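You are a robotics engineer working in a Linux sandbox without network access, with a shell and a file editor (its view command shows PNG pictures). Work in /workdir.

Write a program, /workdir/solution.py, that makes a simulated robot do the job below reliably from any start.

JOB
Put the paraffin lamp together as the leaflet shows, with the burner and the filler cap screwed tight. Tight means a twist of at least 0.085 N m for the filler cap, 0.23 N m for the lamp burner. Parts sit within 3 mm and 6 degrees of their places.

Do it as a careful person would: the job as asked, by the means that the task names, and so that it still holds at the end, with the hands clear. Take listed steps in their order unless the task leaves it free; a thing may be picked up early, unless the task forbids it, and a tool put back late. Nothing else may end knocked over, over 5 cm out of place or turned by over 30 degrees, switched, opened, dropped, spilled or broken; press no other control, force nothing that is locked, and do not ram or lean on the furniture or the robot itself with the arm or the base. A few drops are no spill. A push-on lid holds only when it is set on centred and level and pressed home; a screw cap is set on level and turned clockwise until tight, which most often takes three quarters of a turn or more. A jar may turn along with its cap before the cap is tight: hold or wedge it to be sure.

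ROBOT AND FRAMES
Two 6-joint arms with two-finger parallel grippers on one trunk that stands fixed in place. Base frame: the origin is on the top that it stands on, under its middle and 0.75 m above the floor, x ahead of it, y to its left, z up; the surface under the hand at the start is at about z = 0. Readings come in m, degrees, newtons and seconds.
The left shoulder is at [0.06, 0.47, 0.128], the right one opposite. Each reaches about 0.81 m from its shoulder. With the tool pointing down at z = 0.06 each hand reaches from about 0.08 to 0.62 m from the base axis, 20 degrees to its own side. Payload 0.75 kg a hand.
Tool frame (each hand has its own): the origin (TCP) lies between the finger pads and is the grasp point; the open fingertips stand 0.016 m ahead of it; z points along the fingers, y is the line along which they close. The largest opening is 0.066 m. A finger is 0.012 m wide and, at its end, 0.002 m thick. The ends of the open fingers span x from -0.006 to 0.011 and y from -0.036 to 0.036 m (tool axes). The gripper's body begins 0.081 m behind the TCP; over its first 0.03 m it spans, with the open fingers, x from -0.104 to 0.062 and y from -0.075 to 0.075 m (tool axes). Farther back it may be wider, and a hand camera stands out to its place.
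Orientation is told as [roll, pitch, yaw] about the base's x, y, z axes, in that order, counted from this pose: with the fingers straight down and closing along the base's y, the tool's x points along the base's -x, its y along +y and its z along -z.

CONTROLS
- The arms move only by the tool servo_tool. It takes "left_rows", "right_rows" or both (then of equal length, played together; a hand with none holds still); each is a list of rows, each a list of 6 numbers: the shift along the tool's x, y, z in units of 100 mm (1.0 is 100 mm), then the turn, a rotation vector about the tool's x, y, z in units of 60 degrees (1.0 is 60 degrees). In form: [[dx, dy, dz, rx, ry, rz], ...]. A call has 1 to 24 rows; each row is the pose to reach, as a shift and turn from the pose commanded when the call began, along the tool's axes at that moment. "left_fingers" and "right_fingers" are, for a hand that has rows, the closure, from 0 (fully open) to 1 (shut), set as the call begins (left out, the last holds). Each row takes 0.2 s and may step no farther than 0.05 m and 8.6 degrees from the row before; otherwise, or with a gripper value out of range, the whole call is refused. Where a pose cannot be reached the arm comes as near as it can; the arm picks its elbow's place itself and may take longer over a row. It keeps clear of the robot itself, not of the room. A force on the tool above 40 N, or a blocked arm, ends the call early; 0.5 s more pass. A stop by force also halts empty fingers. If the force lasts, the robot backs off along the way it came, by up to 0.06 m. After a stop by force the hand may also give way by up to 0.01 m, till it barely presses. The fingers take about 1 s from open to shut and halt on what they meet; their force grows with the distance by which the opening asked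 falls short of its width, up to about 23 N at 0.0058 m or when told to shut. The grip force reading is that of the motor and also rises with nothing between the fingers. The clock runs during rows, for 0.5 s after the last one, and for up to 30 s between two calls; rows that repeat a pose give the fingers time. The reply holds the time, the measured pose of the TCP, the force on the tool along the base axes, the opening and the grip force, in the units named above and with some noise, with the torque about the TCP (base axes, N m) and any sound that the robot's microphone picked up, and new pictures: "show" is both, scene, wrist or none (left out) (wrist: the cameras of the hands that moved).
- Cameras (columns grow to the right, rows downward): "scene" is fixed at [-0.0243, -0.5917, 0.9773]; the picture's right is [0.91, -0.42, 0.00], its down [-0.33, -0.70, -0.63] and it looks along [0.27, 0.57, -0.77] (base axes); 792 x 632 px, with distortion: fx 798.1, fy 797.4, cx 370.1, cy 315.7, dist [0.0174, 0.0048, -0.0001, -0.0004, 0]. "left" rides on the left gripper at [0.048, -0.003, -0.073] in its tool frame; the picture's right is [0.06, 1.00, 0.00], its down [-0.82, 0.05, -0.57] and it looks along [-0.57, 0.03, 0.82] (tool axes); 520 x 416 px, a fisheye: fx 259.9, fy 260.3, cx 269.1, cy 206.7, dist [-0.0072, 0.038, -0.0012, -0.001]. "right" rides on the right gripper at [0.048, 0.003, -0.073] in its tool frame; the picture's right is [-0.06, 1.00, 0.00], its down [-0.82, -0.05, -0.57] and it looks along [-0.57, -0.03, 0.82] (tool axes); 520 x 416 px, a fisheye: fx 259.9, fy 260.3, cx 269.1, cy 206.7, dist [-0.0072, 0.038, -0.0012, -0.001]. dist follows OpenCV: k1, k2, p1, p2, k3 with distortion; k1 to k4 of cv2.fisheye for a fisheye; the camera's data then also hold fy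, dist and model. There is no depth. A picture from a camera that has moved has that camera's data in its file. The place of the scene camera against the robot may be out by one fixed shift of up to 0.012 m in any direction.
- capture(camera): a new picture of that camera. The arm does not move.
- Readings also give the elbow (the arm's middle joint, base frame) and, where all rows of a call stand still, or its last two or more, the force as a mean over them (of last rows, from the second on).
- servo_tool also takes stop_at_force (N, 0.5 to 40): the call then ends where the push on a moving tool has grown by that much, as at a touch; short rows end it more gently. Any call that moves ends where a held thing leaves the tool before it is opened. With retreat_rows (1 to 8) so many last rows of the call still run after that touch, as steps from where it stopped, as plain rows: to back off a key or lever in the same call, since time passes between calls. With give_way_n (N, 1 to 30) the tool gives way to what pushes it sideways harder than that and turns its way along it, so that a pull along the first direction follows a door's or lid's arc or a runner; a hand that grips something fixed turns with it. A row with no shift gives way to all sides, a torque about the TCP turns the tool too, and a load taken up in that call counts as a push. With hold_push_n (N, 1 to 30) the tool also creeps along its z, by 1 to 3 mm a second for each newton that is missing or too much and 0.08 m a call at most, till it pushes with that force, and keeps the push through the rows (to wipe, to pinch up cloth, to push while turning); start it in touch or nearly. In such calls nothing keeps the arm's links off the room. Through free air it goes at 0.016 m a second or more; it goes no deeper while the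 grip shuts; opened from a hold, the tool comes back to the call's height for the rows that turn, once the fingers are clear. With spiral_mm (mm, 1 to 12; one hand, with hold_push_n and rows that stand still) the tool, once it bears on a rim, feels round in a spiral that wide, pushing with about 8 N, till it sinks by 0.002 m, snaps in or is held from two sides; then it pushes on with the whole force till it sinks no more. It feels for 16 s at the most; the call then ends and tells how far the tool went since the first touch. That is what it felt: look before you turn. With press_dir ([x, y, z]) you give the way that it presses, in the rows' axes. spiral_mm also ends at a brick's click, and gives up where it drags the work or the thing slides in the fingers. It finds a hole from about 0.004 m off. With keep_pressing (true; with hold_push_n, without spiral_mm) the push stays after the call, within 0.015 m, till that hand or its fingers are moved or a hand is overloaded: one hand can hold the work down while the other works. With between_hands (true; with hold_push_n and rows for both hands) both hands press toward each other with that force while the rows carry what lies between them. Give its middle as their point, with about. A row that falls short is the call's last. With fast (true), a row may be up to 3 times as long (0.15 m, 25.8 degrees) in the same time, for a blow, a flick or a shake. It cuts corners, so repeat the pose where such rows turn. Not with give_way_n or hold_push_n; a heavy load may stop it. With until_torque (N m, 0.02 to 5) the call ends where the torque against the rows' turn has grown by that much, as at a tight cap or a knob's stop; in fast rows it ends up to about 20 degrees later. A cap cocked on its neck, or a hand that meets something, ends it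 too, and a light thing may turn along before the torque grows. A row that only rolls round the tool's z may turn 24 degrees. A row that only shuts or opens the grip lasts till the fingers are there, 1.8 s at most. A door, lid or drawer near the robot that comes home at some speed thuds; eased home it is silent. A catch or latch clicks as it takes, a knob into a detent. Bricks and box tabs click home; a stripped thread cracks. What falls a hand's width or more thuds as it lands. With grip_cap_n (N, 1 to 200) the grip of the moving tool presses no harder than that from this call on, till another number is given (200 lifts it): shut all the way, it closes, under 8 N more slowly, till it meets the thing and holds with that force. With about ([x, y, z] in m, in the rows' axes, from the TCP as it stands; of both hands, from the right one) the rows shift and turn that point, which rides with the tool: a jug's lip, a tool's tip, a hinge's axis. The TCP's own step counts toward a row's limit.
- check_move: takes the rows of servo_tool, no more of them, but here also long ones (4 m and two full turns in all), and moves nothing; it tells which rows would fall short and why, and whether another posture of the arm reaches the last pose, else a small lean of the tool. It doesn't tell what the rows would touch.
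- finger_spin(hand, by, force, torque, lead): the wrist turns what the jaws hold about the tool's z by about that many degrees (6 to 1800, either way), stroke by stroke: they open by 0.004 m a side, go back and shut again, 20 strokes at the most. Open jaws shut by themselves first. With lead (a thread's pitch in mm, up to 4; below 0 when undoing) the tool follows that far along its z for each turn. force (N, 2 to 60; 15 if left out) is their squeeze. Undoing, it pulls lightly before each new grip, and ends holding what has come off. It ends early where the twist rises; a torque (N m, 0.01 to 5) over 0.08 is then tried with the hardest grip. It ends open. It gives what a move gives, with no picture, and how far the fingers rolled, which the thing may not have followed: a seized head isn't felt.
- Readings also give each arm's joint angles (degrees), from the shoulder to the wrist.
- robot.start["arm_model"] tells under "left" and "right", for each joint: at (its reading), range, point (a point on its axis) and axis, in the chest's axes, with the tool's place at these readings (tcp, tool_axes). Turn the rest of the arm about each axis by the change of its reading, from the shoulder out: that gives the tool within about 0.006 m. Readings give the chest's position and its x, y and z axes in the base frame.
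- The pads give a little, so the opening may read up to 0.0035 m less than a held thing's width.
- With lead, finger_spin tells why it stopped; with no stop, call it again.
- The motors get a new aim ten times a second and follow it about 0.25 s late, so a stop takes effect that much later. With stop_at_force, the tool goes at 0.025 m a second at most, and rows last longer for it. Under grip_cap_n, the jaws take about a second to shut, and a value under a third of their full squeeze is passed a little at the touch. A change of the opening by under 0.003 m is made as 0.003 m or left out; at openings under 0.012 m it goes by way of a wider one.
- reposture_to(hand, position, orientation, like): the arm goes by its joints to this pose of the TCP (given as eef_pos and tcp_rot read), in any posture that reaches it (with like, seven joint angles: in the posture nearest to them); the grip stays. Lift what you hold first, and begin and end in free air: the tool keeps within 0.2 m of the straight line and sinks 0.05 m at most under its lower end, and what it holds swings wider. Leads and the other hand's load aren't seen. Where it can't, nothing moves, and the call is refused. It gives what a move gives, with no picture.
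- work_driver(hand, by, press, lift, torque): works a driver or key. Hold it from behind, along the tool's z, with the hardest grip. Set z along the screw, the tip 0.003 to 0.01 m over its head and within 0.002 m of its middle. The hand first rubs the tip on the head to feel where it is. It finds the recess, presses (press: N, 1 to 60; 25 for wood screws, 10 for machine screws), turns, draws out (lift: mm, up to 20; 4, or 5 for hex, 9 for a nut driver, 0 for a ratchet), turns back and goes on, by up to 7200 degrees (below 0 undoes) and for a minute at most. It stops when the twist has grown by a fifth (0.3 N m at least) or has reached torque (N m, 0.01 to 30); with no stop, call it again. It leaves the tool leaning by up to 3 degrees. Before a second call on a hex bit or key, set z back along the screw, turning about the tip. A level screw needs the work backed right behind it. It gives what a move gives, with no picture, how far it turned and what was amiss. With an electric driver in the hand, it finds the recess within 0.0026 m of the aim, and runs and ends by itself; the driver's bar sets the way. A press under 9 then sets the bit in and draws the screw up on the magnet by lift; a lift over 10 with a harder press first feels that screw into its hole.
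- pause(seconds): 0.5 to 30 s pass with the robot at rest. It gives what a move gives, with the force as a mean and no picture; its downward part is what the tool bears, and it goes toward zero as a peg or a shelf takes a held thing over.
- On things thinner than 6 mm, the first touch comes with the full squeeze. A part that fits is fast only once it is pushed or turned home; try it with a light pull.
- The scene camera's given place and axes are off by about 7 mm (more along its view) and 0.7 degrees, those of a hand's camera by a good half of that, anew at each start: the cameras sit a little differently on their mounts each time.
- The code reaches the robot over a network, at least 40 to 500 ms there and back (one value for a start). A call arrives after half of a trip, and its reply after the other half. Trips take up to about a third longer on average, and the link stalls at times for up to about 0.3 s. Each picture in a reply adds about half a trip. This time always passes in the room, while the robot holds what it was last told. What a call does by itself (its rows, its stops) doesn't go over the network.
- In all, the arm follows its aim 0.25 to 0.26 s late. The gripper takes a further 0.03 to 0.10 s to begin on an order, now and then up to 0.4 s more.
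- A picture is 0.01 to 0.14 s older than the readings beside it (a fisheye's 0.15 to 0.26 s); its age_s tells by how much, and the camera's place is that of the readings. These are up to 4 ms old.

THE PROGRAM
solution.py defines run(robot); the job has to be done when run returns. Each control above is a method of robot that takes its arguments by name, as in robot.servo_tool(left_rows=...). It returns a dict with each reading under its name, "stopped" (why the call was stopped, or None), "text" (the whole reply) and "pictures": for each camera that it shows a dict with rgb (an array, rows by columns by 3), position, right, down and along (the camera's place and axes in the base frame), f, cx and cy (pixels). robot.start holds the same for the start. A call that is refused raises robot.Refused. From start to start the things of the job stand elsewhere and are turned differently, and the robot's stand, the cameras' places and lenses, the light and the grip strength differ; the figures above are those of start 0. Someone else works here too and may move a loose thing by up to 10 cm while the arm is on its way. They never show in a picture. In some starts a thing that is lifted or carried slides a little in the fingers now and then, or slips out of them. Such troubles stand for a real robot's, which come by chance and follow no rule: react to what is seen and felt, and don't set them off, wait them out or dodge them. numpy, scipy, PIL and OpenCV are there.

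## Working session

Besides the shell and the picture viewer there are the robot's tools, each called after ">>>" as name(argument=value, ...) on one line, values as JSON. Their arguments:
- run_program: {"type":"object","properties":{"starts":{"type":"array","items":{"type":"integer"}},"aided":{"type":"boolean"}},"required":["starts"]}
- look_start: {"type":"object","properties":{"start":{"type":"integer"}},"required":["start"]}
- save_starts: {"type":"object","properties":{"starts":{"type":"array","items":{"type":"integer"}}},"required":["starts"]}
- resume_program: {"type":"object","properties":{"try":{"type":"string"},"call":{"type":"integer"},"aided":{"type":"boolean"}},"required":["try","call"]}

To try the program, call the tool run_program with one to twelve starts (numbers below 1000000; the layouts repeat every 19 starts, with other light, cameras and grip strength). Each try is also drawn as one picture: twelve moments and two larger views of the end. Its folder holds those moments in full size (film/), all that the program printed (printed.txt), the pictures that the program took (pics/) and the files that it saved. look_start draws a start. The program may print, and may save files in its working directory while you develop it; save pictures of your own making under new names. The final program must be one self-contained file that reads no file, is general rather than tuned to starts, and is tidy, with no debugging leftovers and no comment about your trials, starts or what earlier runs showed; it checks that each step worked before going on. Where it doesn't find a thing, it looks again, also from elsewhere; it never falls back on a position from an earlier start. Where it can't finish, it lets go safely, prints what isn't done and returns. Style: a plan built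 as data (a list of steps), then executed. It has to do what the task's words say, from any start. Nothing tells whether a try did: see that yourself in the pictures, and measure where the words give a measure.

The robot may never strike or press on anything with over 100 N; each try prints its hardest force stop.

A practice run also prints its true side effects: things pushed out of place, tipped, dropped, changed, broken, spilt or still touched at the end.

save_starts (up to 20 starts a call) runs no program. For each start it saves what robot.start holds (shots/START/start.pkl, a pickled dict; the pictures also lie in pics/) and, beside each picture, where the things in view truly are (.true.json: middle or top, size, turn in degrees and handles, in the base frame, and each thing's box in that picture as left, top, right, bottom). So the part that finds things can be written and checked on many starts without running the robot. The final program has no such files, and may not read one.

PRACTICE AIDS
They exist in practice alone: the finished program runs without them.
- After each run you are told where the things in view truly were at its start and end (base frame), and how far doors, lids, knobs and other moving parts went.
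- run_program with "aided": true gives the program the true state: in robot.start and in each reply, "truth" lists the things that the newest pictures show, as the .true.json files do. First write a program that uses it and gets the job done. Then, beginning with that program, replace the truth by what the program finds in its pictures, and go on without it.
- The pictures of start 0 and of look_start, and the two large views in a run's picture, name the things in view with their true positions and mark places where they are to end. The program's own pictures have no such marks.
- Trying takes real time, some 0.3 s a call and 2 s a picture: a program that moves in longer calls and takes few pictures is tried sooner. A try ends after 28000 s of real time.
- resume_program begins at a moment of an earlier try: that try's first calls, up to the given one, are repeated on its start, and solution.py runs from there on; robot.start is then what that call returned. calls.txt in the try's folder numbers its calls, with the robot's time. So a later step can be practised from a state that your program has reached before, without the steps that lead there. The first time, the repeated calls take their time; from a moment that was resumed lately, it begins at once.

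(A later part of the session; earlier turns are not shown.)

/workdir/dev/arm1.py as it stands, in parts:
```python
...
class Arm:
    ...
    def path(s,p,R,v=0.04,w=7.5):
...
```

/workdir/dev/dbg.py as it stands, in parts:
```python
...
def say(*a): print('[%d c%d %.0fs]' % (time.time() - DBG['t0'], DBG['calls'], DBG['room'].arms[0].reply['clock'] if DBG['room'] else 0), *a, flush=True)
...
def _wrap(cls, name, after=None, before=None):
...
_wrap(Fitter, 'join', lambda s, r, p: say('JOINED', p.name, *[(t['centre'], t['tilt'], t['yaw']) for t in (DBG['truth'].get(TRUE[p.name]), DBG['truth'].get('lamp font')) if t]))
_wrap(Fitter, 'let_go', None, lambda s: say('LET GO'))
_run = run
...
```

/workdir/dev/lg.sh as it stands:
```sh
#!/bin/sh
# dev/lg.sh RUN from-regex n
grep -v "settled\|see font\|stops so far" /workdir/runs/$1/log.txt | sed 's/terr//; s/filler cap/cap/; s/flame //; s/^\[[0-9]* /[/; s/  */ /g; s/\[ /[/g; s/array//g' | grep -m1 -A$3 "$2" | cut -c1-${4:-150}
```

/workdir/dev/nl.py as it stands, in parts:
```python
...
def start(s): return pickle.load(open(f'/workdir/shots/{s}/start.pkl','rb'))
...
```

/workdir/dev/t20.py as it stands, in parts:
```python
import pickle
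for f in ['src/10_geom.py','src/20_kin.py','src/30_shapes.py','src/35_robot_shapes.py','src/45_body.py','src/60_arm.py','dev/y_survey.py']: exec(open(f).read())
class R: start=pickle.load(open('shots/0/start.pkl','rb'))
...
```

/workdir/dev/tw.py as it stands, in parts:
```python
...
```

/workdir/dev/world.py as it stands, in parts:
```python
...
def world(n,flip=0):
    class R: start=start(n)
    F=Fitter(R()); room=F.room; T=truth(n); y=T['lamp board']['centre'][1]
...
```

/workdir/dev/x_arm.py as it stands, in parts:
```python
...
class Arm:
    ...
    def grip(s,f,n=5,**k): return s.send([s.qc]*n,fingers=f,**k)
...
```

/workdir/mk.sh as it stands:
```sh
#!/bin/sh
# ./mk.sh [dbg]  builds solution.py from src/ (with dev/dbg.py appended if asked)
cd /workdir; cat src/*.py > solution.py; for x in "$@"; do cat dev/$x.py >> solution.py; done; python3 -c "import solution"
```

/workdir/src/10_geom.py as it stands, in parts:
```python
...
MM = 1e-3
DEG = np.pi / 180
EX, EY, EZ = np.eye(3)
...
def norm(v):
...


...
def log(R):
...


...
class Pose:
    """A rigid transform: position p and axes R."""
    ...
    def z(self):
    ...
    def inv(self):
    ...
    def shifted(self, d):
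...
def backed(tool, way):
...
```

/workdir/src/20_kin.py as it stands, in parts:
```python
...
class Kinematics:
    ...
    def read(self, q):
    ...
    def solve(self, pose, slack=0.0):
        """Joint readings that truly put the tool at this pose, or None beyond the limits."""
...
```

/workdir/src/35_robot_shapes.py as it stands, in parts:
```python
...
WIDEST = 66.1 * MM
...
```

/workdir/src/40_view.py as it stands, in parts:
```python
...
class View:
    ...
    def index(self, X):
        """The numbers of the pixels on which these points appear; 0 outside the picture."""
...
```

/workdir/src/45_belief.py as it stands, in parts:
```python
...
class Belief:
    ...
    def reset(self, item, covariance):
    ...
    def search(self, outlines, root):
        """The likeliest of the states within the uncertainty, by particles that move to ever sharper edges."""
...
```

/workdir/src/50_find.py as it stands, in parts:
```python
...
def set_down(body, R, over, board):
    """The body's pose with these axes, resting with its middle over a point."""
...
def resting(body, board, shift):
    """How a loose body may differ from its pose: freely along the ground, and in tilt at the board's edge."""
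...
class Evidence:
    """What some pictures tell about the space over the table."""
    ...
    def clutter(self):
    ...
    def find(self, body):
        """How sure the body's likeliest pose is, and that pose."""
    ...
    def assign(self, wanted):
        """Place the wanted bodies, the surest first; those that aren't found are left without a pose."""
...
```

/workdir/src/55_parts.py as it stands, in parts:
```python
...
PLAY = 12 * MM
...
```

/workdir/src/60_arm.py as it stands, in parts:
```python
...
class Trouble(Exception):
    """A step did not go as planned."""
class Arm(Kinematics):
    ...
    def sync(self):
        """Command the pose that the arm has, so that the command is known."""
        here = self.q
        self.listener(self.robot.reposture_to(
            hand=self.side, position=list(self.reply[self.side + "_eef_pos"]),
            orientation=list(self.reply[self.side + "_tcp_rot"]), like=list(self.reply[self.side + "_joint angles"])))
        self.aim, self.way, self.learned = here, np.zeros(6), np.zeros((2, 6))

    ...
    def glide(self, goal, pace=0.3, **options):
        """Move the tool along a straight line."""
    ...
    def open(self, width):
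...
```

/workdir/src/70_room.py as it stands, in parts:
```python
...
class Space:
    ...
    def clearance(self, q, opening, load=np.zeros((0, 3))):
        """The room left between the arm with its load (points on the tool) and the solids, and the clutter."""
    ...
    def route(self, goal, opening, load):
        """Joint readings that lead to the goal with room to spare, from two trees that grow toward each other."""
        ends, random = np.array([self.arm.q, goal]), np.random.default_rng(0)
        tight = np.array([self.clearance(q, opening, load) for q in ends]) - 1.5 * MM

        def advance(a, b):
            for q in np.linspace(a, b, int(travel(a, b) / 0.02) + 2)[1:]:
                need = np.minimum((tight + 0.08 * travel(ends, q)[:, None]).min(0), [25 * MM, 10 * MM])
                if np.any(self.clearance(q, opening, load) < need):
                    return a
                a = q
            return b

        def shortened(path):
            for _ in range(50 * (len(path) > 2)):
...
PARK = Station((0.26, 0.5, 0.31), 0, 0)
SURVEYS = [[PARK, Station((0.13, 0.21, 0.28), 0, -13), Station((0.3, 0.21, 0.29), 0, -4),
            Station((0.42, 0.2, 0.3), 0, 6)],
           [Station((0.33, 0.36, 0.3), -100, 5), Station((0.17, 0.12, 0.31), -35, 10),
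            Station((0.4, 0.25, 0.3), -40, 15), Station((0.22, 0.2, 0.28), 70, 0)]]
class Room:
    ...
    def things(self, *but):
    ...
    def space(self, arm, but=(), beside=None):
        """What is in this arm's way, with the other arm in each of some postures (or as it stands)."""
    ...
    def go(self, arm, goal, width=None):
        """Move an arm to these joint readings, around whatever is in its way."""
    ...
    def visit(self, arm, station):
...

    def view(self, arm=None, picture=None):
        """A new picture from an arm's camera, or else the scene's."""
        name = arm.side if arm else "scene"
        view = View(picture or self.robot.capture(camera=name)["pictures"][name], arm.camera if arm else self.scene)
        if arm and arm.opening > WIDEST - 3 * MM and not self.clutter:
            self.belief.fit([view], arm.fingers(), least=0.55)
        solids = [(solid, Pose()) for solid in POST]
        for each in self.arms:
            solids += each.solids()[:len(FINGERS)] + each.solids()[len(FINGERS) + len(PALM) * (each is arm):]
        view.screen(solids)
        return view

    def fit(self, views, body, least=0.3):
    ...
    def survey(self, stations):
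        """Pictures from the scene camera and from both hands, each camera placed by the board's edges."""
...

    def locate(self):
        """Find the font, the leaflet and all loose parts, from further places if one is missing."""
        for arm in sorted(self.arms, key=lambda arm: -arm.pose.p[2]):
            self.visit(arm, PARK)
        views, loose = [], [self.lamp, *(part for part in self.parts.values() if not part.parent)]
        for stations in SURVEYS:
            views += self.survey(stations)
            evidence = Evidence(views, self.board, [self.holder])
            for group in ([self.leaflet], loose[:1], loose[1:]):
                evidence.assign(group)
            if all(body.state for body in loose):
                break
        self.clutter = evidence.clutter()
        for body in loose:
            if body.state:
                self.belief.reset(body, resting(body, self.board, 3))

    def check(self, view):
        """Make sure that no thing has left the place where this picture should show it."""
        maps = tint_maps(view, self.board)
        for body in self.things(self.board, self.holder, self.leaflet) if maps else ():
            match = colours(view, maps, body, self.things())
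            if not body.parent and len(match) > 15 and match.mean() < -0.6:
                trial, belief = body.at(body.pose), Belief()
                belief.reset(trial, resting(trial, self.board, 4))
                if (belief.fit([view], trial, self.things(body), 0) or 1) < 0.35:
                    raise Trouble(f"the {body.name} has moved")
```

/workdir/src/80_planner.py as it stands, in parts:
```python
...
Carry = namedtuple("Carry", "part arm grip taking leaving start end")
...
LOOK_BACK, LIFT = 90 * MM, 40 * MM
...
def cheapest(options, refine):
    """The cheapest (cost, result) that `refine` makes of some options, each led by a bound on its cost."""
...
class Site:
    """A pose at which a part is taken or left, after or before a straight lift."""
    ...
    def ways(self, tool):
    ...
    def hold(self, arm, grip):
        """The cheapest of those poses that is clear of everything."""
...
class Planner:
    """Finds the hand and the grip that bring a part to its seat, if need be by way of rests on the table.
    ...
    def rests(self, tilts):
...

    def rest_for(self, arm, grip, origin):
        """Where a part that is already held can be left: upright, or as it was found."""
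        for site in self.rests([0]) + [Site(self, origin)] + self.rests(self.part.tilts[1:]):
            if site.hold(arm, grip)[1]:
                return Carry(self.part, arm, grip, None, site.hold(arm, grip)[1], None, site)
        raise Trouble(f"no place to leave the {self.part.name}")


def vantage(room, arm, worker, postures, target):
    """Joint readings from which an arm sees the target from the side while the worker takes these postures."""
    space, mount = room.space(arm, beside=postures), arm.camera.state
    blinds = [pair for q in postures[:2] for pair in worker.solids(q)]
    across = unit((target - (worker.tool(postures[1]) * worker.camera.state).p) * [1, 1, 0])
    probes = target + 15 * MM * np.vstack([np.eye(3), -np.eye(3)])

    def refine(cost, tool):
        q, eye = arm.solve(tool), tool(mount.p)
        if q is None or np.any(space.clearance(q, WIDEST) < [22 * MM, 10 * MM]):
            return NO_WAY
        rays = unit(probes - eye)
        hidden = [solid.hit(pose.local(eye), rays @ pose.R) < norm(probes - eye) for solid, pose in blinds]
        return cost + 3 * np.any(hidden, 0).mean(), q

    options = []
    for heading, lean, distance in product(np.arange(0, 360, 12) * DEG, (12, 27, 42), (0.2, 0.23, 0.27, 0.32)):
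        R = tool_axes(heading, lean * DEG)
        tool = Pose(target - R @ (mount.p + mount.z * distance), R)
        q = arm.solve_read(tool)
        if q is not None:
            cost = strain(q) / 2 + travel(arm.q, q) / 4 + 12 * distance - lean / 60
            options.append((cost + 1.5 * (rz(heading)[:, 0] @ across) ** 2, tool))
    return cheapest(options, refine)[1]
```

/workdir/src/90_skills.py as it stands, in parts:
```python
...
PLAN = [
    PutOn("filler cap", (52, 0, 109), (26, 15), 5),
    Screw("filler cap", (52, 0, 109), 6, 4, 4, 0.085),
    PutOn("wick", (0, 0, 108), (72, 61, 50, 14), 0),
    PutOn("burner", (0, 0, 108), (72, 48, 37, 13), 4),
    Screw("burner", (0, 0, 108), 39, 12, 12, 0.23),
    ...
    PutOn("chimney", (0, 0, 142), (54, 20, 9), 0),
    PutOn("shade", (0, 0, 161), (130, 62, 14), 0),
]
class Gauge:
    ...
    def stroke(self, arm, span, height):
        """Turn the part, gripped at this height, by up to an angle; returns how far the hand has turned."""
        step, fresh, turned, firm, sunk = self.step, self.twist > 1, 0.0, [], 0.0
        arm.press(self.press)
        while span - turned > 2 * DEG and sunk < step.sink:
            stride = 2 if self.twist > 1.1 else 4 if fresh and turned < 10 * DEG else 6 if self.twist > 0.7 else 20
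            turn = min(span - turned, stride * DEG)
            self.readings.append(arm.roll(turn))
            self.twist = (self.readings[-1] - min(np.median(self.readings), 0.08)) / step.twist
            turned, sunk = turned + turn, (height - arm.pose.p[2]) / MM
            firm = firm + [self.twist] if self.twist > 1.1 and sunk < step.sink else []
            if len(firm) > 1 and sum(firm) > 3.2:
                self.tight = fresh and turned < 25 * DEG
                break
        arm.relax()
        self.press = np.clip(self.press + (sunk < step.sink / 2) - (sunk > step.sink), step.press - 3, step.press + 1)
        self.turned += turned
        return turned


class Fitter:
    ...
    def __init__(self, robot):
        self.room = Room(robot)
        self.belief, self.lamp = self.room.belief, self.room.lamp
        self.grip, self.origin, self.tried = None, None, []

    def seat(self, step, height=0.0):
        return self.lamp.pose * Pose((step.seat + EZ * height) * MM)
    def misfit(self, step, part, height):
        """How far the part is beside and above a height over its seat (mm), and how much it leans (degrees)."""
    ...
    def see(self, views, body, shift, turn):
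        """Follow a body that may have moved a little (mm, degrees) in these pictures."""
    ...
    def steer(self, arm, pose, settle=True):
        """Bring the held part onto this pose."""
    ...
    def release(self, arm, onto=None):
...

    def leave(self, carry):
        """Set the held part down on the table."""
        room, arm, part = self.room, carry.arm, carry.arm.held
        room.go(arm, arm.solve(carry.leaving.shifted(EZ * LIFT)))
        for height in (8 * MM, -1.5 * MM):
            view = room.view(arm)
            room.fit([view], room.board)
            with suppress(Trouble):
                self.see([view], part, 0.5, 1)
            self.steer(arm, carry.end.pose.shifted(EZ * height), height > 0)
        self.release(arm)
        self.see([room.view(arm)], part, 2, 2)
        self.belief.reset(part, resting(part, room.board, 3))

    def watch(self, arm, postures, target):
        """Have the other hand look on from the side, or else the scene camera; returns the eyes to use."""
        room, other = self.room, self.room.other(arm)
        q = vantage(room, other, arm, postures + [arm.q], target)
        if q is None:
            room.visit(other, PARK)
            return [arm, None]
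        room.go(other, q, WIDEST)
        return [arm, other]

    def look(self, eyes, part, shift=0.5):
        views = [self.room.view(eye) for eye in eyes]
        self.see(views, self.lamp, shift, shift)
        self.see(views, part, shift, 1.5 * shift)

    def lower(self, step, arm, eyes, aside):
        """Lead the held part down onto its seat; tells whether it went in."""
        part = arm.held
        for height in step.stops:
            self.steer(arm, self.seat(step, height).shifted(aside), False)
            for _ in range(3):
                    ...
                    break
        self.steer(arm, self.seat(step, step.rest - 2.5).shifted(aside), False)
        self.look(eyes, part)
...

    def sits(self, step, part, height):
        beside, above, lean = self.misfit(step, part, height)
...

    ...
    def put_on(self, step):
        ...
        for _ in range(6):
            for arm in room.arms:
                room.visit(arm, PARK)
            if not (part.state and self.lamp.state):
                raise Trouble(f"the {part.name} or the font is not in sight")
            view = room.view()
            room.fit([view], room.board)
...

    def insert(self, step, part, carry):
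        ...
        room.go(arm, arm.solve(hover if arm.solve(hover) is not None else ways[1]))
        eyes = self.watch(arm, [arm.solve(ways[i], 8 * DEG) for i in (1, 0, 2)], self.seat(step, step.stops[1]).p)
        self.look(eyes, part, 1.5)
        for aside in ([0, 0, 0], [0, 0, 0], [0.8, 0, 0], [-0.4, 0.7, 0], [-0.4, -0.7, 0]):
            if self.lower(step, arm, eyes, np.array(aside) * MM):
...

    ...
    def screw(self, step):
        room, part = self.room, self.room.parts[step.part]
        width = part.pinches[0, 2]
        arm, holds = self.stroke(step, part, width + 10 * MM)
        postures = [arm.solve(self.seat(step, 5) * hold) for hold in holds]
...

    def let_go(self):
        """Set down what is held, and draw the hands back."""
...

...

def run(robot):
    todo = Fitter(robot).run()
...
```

```bash
cd /workdir && cp solution.py old/sol_030.py; python3 dev/tw.py 030_start9 030_start11 030_start14 030_start15 | cut -c1-230; for s in 9 11 14 15; do grep "  press" runs/030_start$s/log.txt | awk '{printf "%d ",$NF}'; grep "JOINED fill\|JOINED burn" runs/030_start$s/log.txt | sed 's/.*) (/ font (/' | tr '\n' ' '; echo; done; dev/lg.sh 030_start14 "plan cap" 9 170;  dev/lg.sh 030_start9 "plan chimney" 12 170
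```

```text
030_start9  filler cap  turned 742 med 0.05: :01 20:07 20:00 20:02 10:00 | 20:03 20:02 20:04 20:04 10:06 | 20:08 20:16 2:16 2:19 | 2:06 4:20 2:20 sink 7 2 2 1 3 4 2 2 3 1
030_start9  burner  turned 746 med 0.08: :08 10:08 | 20:09 20:04 20:06 20:11 20:11 20:10 20:07 20:06 20:08 20:08 20:21 20:44 2:47 | 2:43 2:72 sink 4 3 6 4
030_start11  filler cap  turned 846 med 0.06: :14 2:13 4:11 4:06 20:30 2:21 | 2:15 2:12 4:09 4:07 20:15 2:14 6:09 20:19 2:15 2:17 | 2:19 2:17 2:17 sink 3 2 2 1 1 2 2 5 6 1 6 4 2 4 2
030_start11  burner  turned 858 med 0.08: 0:08 20:11 20:06 20:06 20:05 20:04 20:08 10:10 | 20:13 20:11 20:07 20:06 20:40 2:39 2:45 | 2:43 2:48 sink 6 6 5 2 4
030_start14  filler cap  turned 746 med 0.04: 0:01 20:06 20:03 10:06 | 20:05 20:04 20:01 20:03 10:03 | 20:09 20:17 2:16 2:18 | 2:04 4:12 4:19 2:23 sink 3 1 1 1 0 1 1 1 1 1
030_start14  burner  turned 728 med 0.08: 0:08 10:08 | 20:10 20:07 20:09 20:03 20:03 20:05 20:04 20:12 20:08 20:12 20:34 2:40 2:42 | 2:43 2:47 sink 4 5 5 5
030_start15  filler cap  turned 726 med 0.04:  20:00 20:06 20:08 10:10 | 20:04 20:02 20:01 20:02 10:05 | 20:03 20:07 20:04 20:09 10:13 | 4:17 2:20 sink 1 1 1 1 0 1 1 1 0
030_start15  burner  turned 750 med 0.08: 20:08 20:07 20:05 20:05 20:07 20:11 20:07 20:08 20:26 6:30 6:39 2:44 2:46 | 2:08 4:17 4:46 2:43 2:46 sink 2 3 4 5
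4 3 4 5 5 5 5 5 5 5 12 13 13 13  font ([0.288, 0.041, 0.095], 0, -92.0)  font ([0.285, 0.043, 0.095], 0, -94.0) 
4 4 4 4 4 5 5 5 4 3 3 2 1 1 2 12 13 13 13 13  font ([0.289, 0.04, 0.095], 0, -91.0)  font ([0.286, 0.042, 0.095], 0, -94.0) 
4 3 4 5 5 5 5 5 5 5 12 13 13 13  font ([0.289, 0.091, 0.095], 0, -91.0)  font ([0.289, 0.091, 0.095], 0, -91.0) 
4 4 5 5 5 5 5 5 5 12 13 13 13  font ([0.29, 0.09, 0.095], 0, -90.0)  font ([0.289, 0.091, 0.095], 0, -91.0) 
[c29 70s] plan cap
[c29 70s] CARRY cap right grip z 8 beta 23 cost 1.1+0.1 to seat q [84.6 39.3 70.5 -22.6 67.4 73.9] [66.3 26. 71.4 -3.4 61.4 3.8]
[c29 70s] route right 3
[c33 114s] see cap #2 sup 0.67 moved [0.5 0.5 -0.6] 3.1 [0.1 0.7 -1.8] tilt 2/0 yaw 174.0
[c35 118s] see cap #3 sup 0.06 moved [0. 0. 0.] 0.0 [-69.8 59.4 -2. ] tilt 2/0 yaw -168.0
cap: the filler cap isn't where it should be
[c35 118s] LET GO
[c37 120s] route right 4
[c62 196s] LOCATED board [329.4 92.9 0. ] [8.4 6.9 8.1 8.6 9. 9. 9.3 9.2 8.7 9.1 9.4 9. ] mem 584
 leaflet [621.2 378.4 133.9] [-2.2 4.5 0.9] tilt 1/0 yaw -85.0
[c525 1093s] plan chimney
[c525 1093s] CARRY chimney left grip z 112 beta 23 cost 0.1+0.1 to seat q [47.8 -34.4 141.6 -2.1 48. -2.7] [65. 9.1 71.9 -4.6 74.1 4. ]
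[c528 1103s] see chimney #64 sup 0.63 moved [0.2 -0.2 -0.3] 0.3 [-0.3 0.8 0.4] tilt 0/0 yaw -37.0
[c530 1108s] see chimney #65 sup 0.61 moved [-0.1 0.1 -0.4] 0.1 [-0.3 0.8 -0. ] tilt 0/0 yaw -37.0
[c533 1116s] shut left 39.199999999999996 12.6
[c535 1119s] see chimney #66 sup 0.60 moved [0.8 -0.2 0.4] 0.4 [-0.1 2. 0.6] tilt 0/1 yaw -37.0
[c535 1119s] route left 3
[c536 1119s] STOPPED servo_tool stopped in row 8 (left hand): the held thing left the tool; the commanded pose is now the measured one
chimney: the left arm stopped: stopped in row 8 (left hand): the held thing left the tool; the commanded pose is now the measured one
[c537 1124s] LET GO
[c562 1196s] LOCATED board [322.8 42.2 0.1] [8.8 9.1 8.7 8.9 8. 7. 8.7 8.7 8.5 8. 8.5 7. 8.2 8.6 9. 8.2 9.5 9.5 8.3 9.4 9.2 9.4 9.7 8.4 9.3 9.4 9.5] mem 602
 leaflet [603.6 312.2 133.3] [-1.2 4.1 0.3] tilt 1/0 yaw -85.0
 font [287.3 43.6 103.5] [-0.5 -0.6 0.8] tilt 0/0 yaw -94.0
```

```bash
cd /workdir && dev/lg.sh 030_start9 "c562" 14 190; ls runs/030_start9/ov | grep survey
```

```text
[c562 1196s] LOCATED board [322.8 42.2 0.1] [8.8 9.1 8.7 8.9 8. 7. 8.7 8.7 8.5 8. 8.5 7. 8.2 8.6 9. 8.2 9.5 9.5 8.3 9.4 9.2 9.4 9.7 8.4 9.3 9.4 9.5] mem 602
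 leaflet [603.6 312.2 133.3] [-1.2 4.1 0.3] tilt 1/0 yaw -85.0
 font [287.3 43.6 103.5] [-0.5 -0.6 0.8] tilt 0/0 yaw -94.0
 chimney [261.8 259. 80.2] [-0. 0.9 1.2] tilt 0/0 yaw -61.0
 shade [393.5 248.3 52.3] [0.7 0.2 0.3] tilt 0/0 yaw -80.0
[c563 1196s] plan chimney
[c563 1196s] CARRY chimney left grip z 112 beta 23 cost 0.1+0.2 to seat q [50.9 -24.6 135. -5.7 45. 7.2] [59.3 11.5 68.4 9.1 78.7 -32. ]
[c566 1213s] see chimney #68 sup 0.69 moved [0.4 0.1 -0.5] 0.4 [-0.1 1.2 0.6] tilt 0/0 yaw -61.0
[c568 1219s] see chimney #69 sup 0.67 moved [-0. 0.4 -0.5] 0.2 [0.1 1.4 0.2] tilt 0/0 yaw -61.0
[c570 1225s] shut left 39.6 13.3
[c572 1229s] see chimney #70 sup 0.64 moved [-0.2 0.8 -1. ] 0.3 [-0.6 1.5 0.3] tilt 0/0 yaw -61.0
[c572 1229s] route left 4
[c574 1241s] route right 2
[c577 1256s] WATCH (([-181.6, -72.8, 44.2]), ([88.8, 11.8, 91.2, -42.3, 64.6, 76.4])) own [0. 75.6 210.6]
[c579 1256s] see chimney #71 sup 0.65 moved [-0.1 0.3 0.6] 0.2 [-0.3 1.2 1.5] tilt 0/0 yaw -107.0
001_survey.jpg
067_survey.jpg
```

```bash
cd /workdir && cat > dev/acc.py <<'E'
import re,glob,sys,numpy as np,collections
R=collections.defaultdict(list)
for f in sorted(glob.glob('/workdir/runs/0*/log.txt')):
    if int(f.split('/')[-2][:3])<int(sys.argv[1]): continue
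    L=open(f).read().split('\n'); M=[]
    for l in L:
        if 'misfit' in l: M.append([float(x) for x in re.findall(r'-?\d+\.\d*',l.split('misfit at')[1])][-5:])
        if 'JOINED' in l:
            name=l.split('JOINED')[1].split('(')[0].strip(); t=re.findall(r'\(\[([^\]]*)\], (\d+), (-?[\d.]+)\)',l)
            if len(t)==2:
                a,b=[np.array(eval(x[0])) for x in t]; d=(a-b)[:2]*1e3
                R[name].append((f.split('/')[-2][:3]+'/'+f.split('start')[1].split('/')[0],M[-2][3:],M[-1],d,int(t[0][1]),float(t[0][2])))
for n,r in R.items():
    if n=='filler cap': continue
    print(n,'vision beside',np.percentile([x[2][0] for x in r],[50,90,100]).round(1),'above',np.percentile([x[2][1] for x in r],[0,100]).round(1),'lean',np.percentile([x[2][2] for x in r],[50,100]).round(1),'true',np.percentile([np.hypot(*x[3]) for x in r],[50,90,100]).round(1),'tilt',max(x[4] for x in r))
for n in sys.argv[2:]:
    for x in R[n]: print(x[0],x[1],x[2][3:],x[3].round(),x[5])
E
python3 dev/acc.py 21 shade; grep -h "see " runs/02[1-9]*/log.txt runs/03*/log.txt | grep -v "see font" | python3 -c "
import sys,re,numpy as np
for l in sys.stdin:
    m=re.search(r'see (.*) #.*sup (\S+) moved \[([^\]]*)\] (\S+)',l)
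    d=np.array(m[3].split(),float)
    if np.linalg.norm(d)>3.5 or float(m[4])>5: print(m[1],m[2],d,m[4],end=' | ')
"
```

```text
wick vision beside [0.9 1.3 1.5] above [-0.1  0.5] lean [1.5 2.1] true [1.  1.4 1.4] tilt 0
burner vision beside [0.5 0.9 1.1] above [0.3 0.7] lean [1.  1.3] true [1.4 1.4 1.4] tilt 0
flame spreader vision beside [0.7 1.3 1.8] above [-0.1  0.9] lean [0.8 1.1] true [1.  1.  1.4] tilt 0
shade ring vision beside [0.6 1.2 1.3] above [-0.4  0.6] lean [0.6 1. ] true [1.  1.4 1.4] tilt 0
chimney vision beside [0.8 1.5 1.6] above [-0.8  0.7] lean [0.3 0.5] true [1.  1.1 1.4] tilt 0
shade vision beside [1.1 1.8 2.7] above [0.5 1.9] lean [0.4 0.6] true [1.4 2.2 2.8] tilt 0
021/0 [-1.9, -0.8] [-2.0, -1.8] [-1.  1.] -128.0
021/1 [-0.4, 0.7] [-0.6, 0.6] [0. 0.] 97.0
021/6 [0.3, 0.9] [0.2, 0.7] [ 1. -1.] -113.0
023/2 [2.4, -1.3] [1.3, 0.1] [ 0. -2.] -153.0
023/4 [-0.0, -0.4] [0.3, -0.4] [ 0. -1.] 79.0
023/7 [0.6, 1.6] [0.1, 1.1] [ 2. -1.] 47.0
025/5 [0.8, 1.1] [0.6, 1.1] [ 1. -2.] -122.0
028/12 [-0.6, 0.9] [-0.6, 0.6] [1. 0.] 149.0
028/13 [-0.9, 0.0] [-0.8, -0.3] [0. 1.] 101.0
028/17 [1.0, 1.7] [0.9, 1.4] [ 2. -2.] 73.0
028/3 [0.2, -0.4] [-0.2, -0.5] [-1.  0.] 65.0
029/10 [-0.0, -1.5] [-0.0, -1.7] [-1.  1.] 147.0
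029/12 [0.6, -0.2] [0.2, -0.5] [-1.  0.] 129.0
029/16 [1.4, -0.1] [1.4, -0.3] [-1. -2.] -125.0
029/8 [-0.7, 1.8] [-1.4, 1.7] [2. 1.] -142.0
030/11 [0.5, -0.6] [-0.5, -1.2] [-1.  0.] -73.0
030/14 [0.2, 1.0] [-0.5, 0.4] [ 1. -1.] -131.0
030/15 [-0.4, -0.3] [-1.1, -1.1] [-1.  0.] -103.0
030/9 [-0.3, 0.8] [0.0, 0.5] [ 0. -1.] -88.0
shade ring 0.56 [-1.8 -0.9 -3.6] 2.5 | shade ring 0.57 [-3.9 -4.2 -0. ] 0.5 | shade ring 0.49 [4.6 1.4 1.3] 0.6 | shade ring 0.54 [-3.3 -2.8 -0.6] 0.5 | shade ring 0.56 [1.4 0.7 7.1] 5.8 | shade ring 0.52 [-2.3 -1.3 -7.6] 6.5 | chimney 0.56 [-0.5 -0.4 -6.8] 3.5 | shade ring 0.51 [3.4 3.2 0.9] 0.3 | wick 0.50 [ 0.1  0.1 -3.5] 0.4 | flame spreader 0.60 [-1.7 -4.7  0.9] 5.4 | wick 0.68 [-7.  -2.  -1.3] 0.4 | shade ring 0.46 [ 1.  -0.1  4.6] 3.5 | chimney 0.62 [-3.2 -2.8 -0.6] 0.9 | shade ring 0.46 [ 1.2 -0.1  4.2] 3.7 | flame spreader 0.51 [-1.6 -2.  -1.7] 5.5 | flame spreader 0.62 [ 1.8 -0.4  2.9] 6.8 | shade ring 0.51 [-0.6 -0.3 -3.7] 0.7 | burner 0.45 [-2.  -3.2 -5. ] 4.0 | shade ring 0.52 [-4.5 -4.1  1.3] 0.3 | shade ring 0.49 [-1.3 -0.7 -5.1] 3.7 | chimney 0.63 [-3.  -3.7 -1.1] 0.9 | shade ring 0.55 [-3.1 -2.3  0.9] 0.5 | shade ring 0.54 [-5.7 -3.4  0.9] 0.4 | burner 0.44 [-1.7  1.4 -3.5] 3.5 | shade ring 0.54 [-4.  -3.2  0.5] 0.3 | 
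```

```bash
cd /workdir && cat > dev/ed.py <<'E'
def sub(f,a,b,c=1):
    s=open(f).read(); assert s.count(a)>=1,(f,a); open(f,'w').write(s.replace(a,b,c))
def between(f,a,b,new):
    s=open(f).read(); i=s.index(a); j=s.index(b,i) if b else len(s); open(f,'w').write(s[:i]+new+s[j:])
E
python3 - <<'E'
import sys; sys.path.insert(0,'dev')
from ed import *
f='src/90_skills.py'
sub(f,"self.twist > 1, 0.0, [], 0.0","self.twist > 1.1, 0.0, [], 0.0")
sub(f,"(130, 62, 14), 0)","(130, 62, 14, 4), 0)")
between(f,"    def leave(self, carry):","    def look(self",'''    def leave(self, carry):
        """Set the held part down on the table."""
        room, arm, part = self.room, carry.arm, carry.part
        room.go(arm, arm.solve(carry.leaving.shifted(EZ * LIFT)))
        for height in (8 * MM, -1.5 * MM):
            view = room.view(arm)
            room.fit([view], room.board)
            with suppress(Trouble):
                self.see([view], part, 0.5, 1)
            self.steer(arm, carry.end.pose.shifted(EZ * height), height > 0)
        self.release(arm)
        self.see([room.view(arm)], part, 2, 2)
        self.belief.reset(part, resting(part, room.board, 3))

    def watch(self, arm, postures, target):
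        """Have the other hand look on from the side, or else the scene camera; returns the eyes to use."""
        room, other = self.room, self.room.other(arm)
        try:
            room.go(other, vantage(room, other, arm, postures + [arm.q], target), WIDEST)
        except Trouble:
            room.visit(other, PARK)
            return [arm, None]
        return [arm, other]

''')
between(f,"        self.steer(arm, self.seat(step, step.rest - 2.5)","    def sits(",'''        for last in (False, False, True):
            self.steer(arm, self.seat(step, step.rest - 2.5).shifted(aside), False)
            self.look(eyes, part)
            if last or self.misfit(step, part, 0)[0] < 1.5:
                return self.sits(step, part, step.rest)
            self.steer(arm, self.seat(step, step.rest + 3).shifted(aside))

''')
sub(f,'''        eyes = self.watch(arm, [arm.solve(ways[i], 8 * DEG) for i in (1, 0, 2)], self.seat(step, step.stops[1]).p)
        self.look(eyes, part, 1.5)
''','''        self.see([room.view(arm), room.view()], self.lamp, 1.5, 1.5)
        eyes = self.watch(arm, [arm.solve(ways[i], 8 * DEG) for i in (1, 0, 2)], self.seat(step, step.stops[1]).p)
        self.look(eyes, part, 1)
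''')
sub(f,'''        width = part.pinches[0, 2]
''','''        if not part.parent or self.misfit(step, part, 0)[0] > 6:
            self.put_on(PLAN[PLAN.index(step) - 1])
        width = part.pinches[0, 2]
''')
between(f,"    def let_go(self):","def run(robot):",'''    def lose(self, arm, step):
        """Take a part that has slipped from the fingers to lie right below them."""
        part, arm.held = arm.held, None
        if part.name == step.part and self.misfit(step, part, 0)[0] < 8:
            part.state, part.parent = Pose(step.seat * np.array(MM)), self.lamp
        else:
            part.state, part.parent = set_down(part, part.pose.R, part.pose(part.middle), self.room.board), None

    def let_go(self, step):
        """Set down what is held, and draw the hands back and up."""
        room = self.room
        for arm in room.arms:
            arm.sync()
        for arm in room.arms:
            if arm.held and arm.opening < max(self.grip.width - 9.5 * MM, 0.5 * MM):
                self.lose(arm, step)
            if arm.held:
                room.update(self.lamp)
                room.rise(arm)
                room.visit(room.other(arm), PARK)
                carry = Planner(room, arm.held, self.tried).rest_for(arm, self.grip, self.origin)
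                self.tried.append(carry.leaving)
                self.leave(carry)
            if room.clutter and room.space(arm).clearance(arm.q, arm.opening)[0] < 10 * MM:
                arm.open(max(arm.opening + PLAY / 2, self.grip.width + PLAY if self.grip else 0))
                with suppress(Trouble):
                    arm.glide(backed(arm.pose, 50 * MM), learn=False)
            room.rise(arm)

    def run(self):
        """Do the steps in their order, looking afresh after any trouble; returns those left undone."""
        room, todo, troubles, lost = self.room, list(PLAN), 0, True
        while todo and troubles < self.PATIENCE:
            step = todo[0]
            try:
                if lost:
                    self.let_go(step)
                    room.locate()
                    lost = False
                (self.screw if isinstance(step, Screw) else self.put_on)(step)
                todo, troubles, self.tried = todo[1:], 0, []
            except self.mishaps as trouble:
                print(f"{step.part}: {trouble}")
                troubles, lost = troubles + 1, True
        for _ in range(3):
            with suppress(*self.mishaps):
                self.let_go(step)
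                room.park()
                break
        return todo


''')
sub(f,"        self.grip, self.origin, self.tried = None, None, []\n","        self.grip, self.origin, self.tried = None, None, []\n        self.mishaps = Trouble, robot.Refused, np.linalg.LinAlgError\n")
sub(f,'''            for arm in room.arms:
                room.visit(arm, PARK)
            if not (part.state and self.lamp.state):
                raise Trouble(f"the {part.name} or the font is not in sight")
''','''            room.park()
            if not part.state:
                raise Trouble(f"the {part.name} is not in sight")
''')
f='src/80_planner.py'
between(f,"    def rest_for(self","def vantage(",'''    def rest_for(self, arm, grip, origin):
        """The carry that leaves a part that is already held: upright, where it was taken, or lying."""
        def refine(cost, site):
            more, leaving = site.hold(arm, grip)
            return cost + more, Carry(self.part, arm, grip, None, leaving, None, site)

        options = [(2 - 2 * site.pose.z[2], site) for site in self.rests(self.part.tilts)]
        cost, carry = cheapest(options + [(1, Site(self, origin))], refine)
        if cost == np.inf:
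            raise Trouble(f"no place to leave the {self.part.name}")
        return carry


''')
f='src/70_room.py'
sub(f,'''        tight = np.array([self.clearance(q, opening, load) for q in ends]) - 1.5 * MM
''','''        tight = np.array([self.clearance(q, opening, load) for q in ends]) - 1.5 * MM
        if tight[1, 0] < -1.5 * MM:
            raise Trouble(f"no room there for the {self.arm.side} arm")
''')
sub(f,'''    def view(self, arm=None, picture=None):''','''    def rise(self, arm):
        """Lift a hand that is down among the things, if there is room straight above."""
        if arm.pose.p[2] < 0.18:
            with suppress(Trouble):
                self.go(arm, arm.solve(arm.pose.shifted(EZ * (0.22 - arm.pose.p[2]))))

    def park(self):
        for arm in sorted(self.arms, key=lambda arm: -arm.pose.p[2]):
            self.visit(arm, PARK)

    def view(self, arm=None, picture=None):''')
between(f,"    def locate(self):","    def check(self",'''    def locate(self):
        """Find the font, the leaflet and the parts, from further places if one is missing.

        A part that was left on the font counts as still there unless it shows elsewhere.
        """
        self.park()
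        views, parts = [], list(self.parts.values())
        seated = {part: part.state for part in parts if part.parent}
        for stations in SURVEYS:
            views += self.survey(stations)
            evidence = Evidence(views, self.board, [self.holder])
            evidence.assign([self.leaflet])
            evidence.assign([self.lamp])
            if self.lamp.state:
                evidence.assign(parts)
                if all(part.state for part in parts):
                    break
        self.clutter = evidence.clutter()
        if not self.lamp.state:
            raise Trouble("the font is not in sight")
        for part in parts:
            if part.state and part.pose.p[2] > 0.11:
                part.state, part.parent = self.lamp.pose.inv() * part.pose, self.lamp
            elif not part.state and part in seated:
                part.state, part.parent = seated[part], self.lamp
        for body in self.things(self.board, self.holder, self.leaflet):
            self.belief.reset(body, resting(body, self.board, 3))

    def update(self, body):
        """Look for a body that may have been moved, from where the cameras are."""
        views = [self.view(arm) for arm in (None, *self.arms)]
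        sure, pose = Evidence(views, self.board, [self.holder]).find(body)
        if sure > Evidence.SURE and norm(pose.p - body.pose.p) > 8 * MM:
            body.state = pose

''')
f='src/60_arm.py'
between(f,"        here = self.q\n","        self.aim, self.way, self.learned = here",'''        here, read = self.q, [list(self.reply[self.side + name]) for name in ("_eef_pos", "_tcp_rot", "_joint angles")]
        with suppress(self.robot.Refused):
            self.listener(self.robot.reposture_to(hand=self.side, position=read[0], orientation=read[1], like=read[2]))
''')
sub('dev/dbg.py',"_wrap(Fitter, 'let_go', None, lambda s: say('LET GO'))","_wrap(Fitter, 'let_go', None, lambda s, st: say('LET GO'))")
sub('dev/world.py',"    class R: start=start(n)","    class R: start=start(n); Refused=KeyError")
E
./mk.sh dbg; grep -n "def open" -A2 src/60_arm.py
```

```text
111:    def open(self, width):
112-        self.send([self.aim] * 3, width)
113-
```

```bash
cd /workdir && cat mk.sh && wc -l src/* solution.py && ls runs | tail -10
```

```text
#!/bin/sh
# ./mk.sh [dbg]  builds solution.py from src/ (with dev/dbg.py appended if asked)
cd /workdir; cat src/*.py > solution.py; for x in "$@"; do cat dev/$x.py >> solution.py; done; python3 -c "import solution"
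   119 src/10_geom.py
   105 src/20_kin.py
   161 src/30_shapes.py
    36 src/35_robot_shapes.py
    28 src/37_part_shapes.py
   237 src/40_view.py
   101 src/45_belief.py
   258 src/50_find.py
    53 src/55_parts.py
   135 src/60_arm.py
   238 src/70_room.py
   186 src/80_planner.py
   344 src/90_skills.py
  2114 solution.py
  4115 total
028_start17
028_start3
029_start10
029_start12
029_start16
029_start8
030_start11
030_start14
030_start15
030_start9
```

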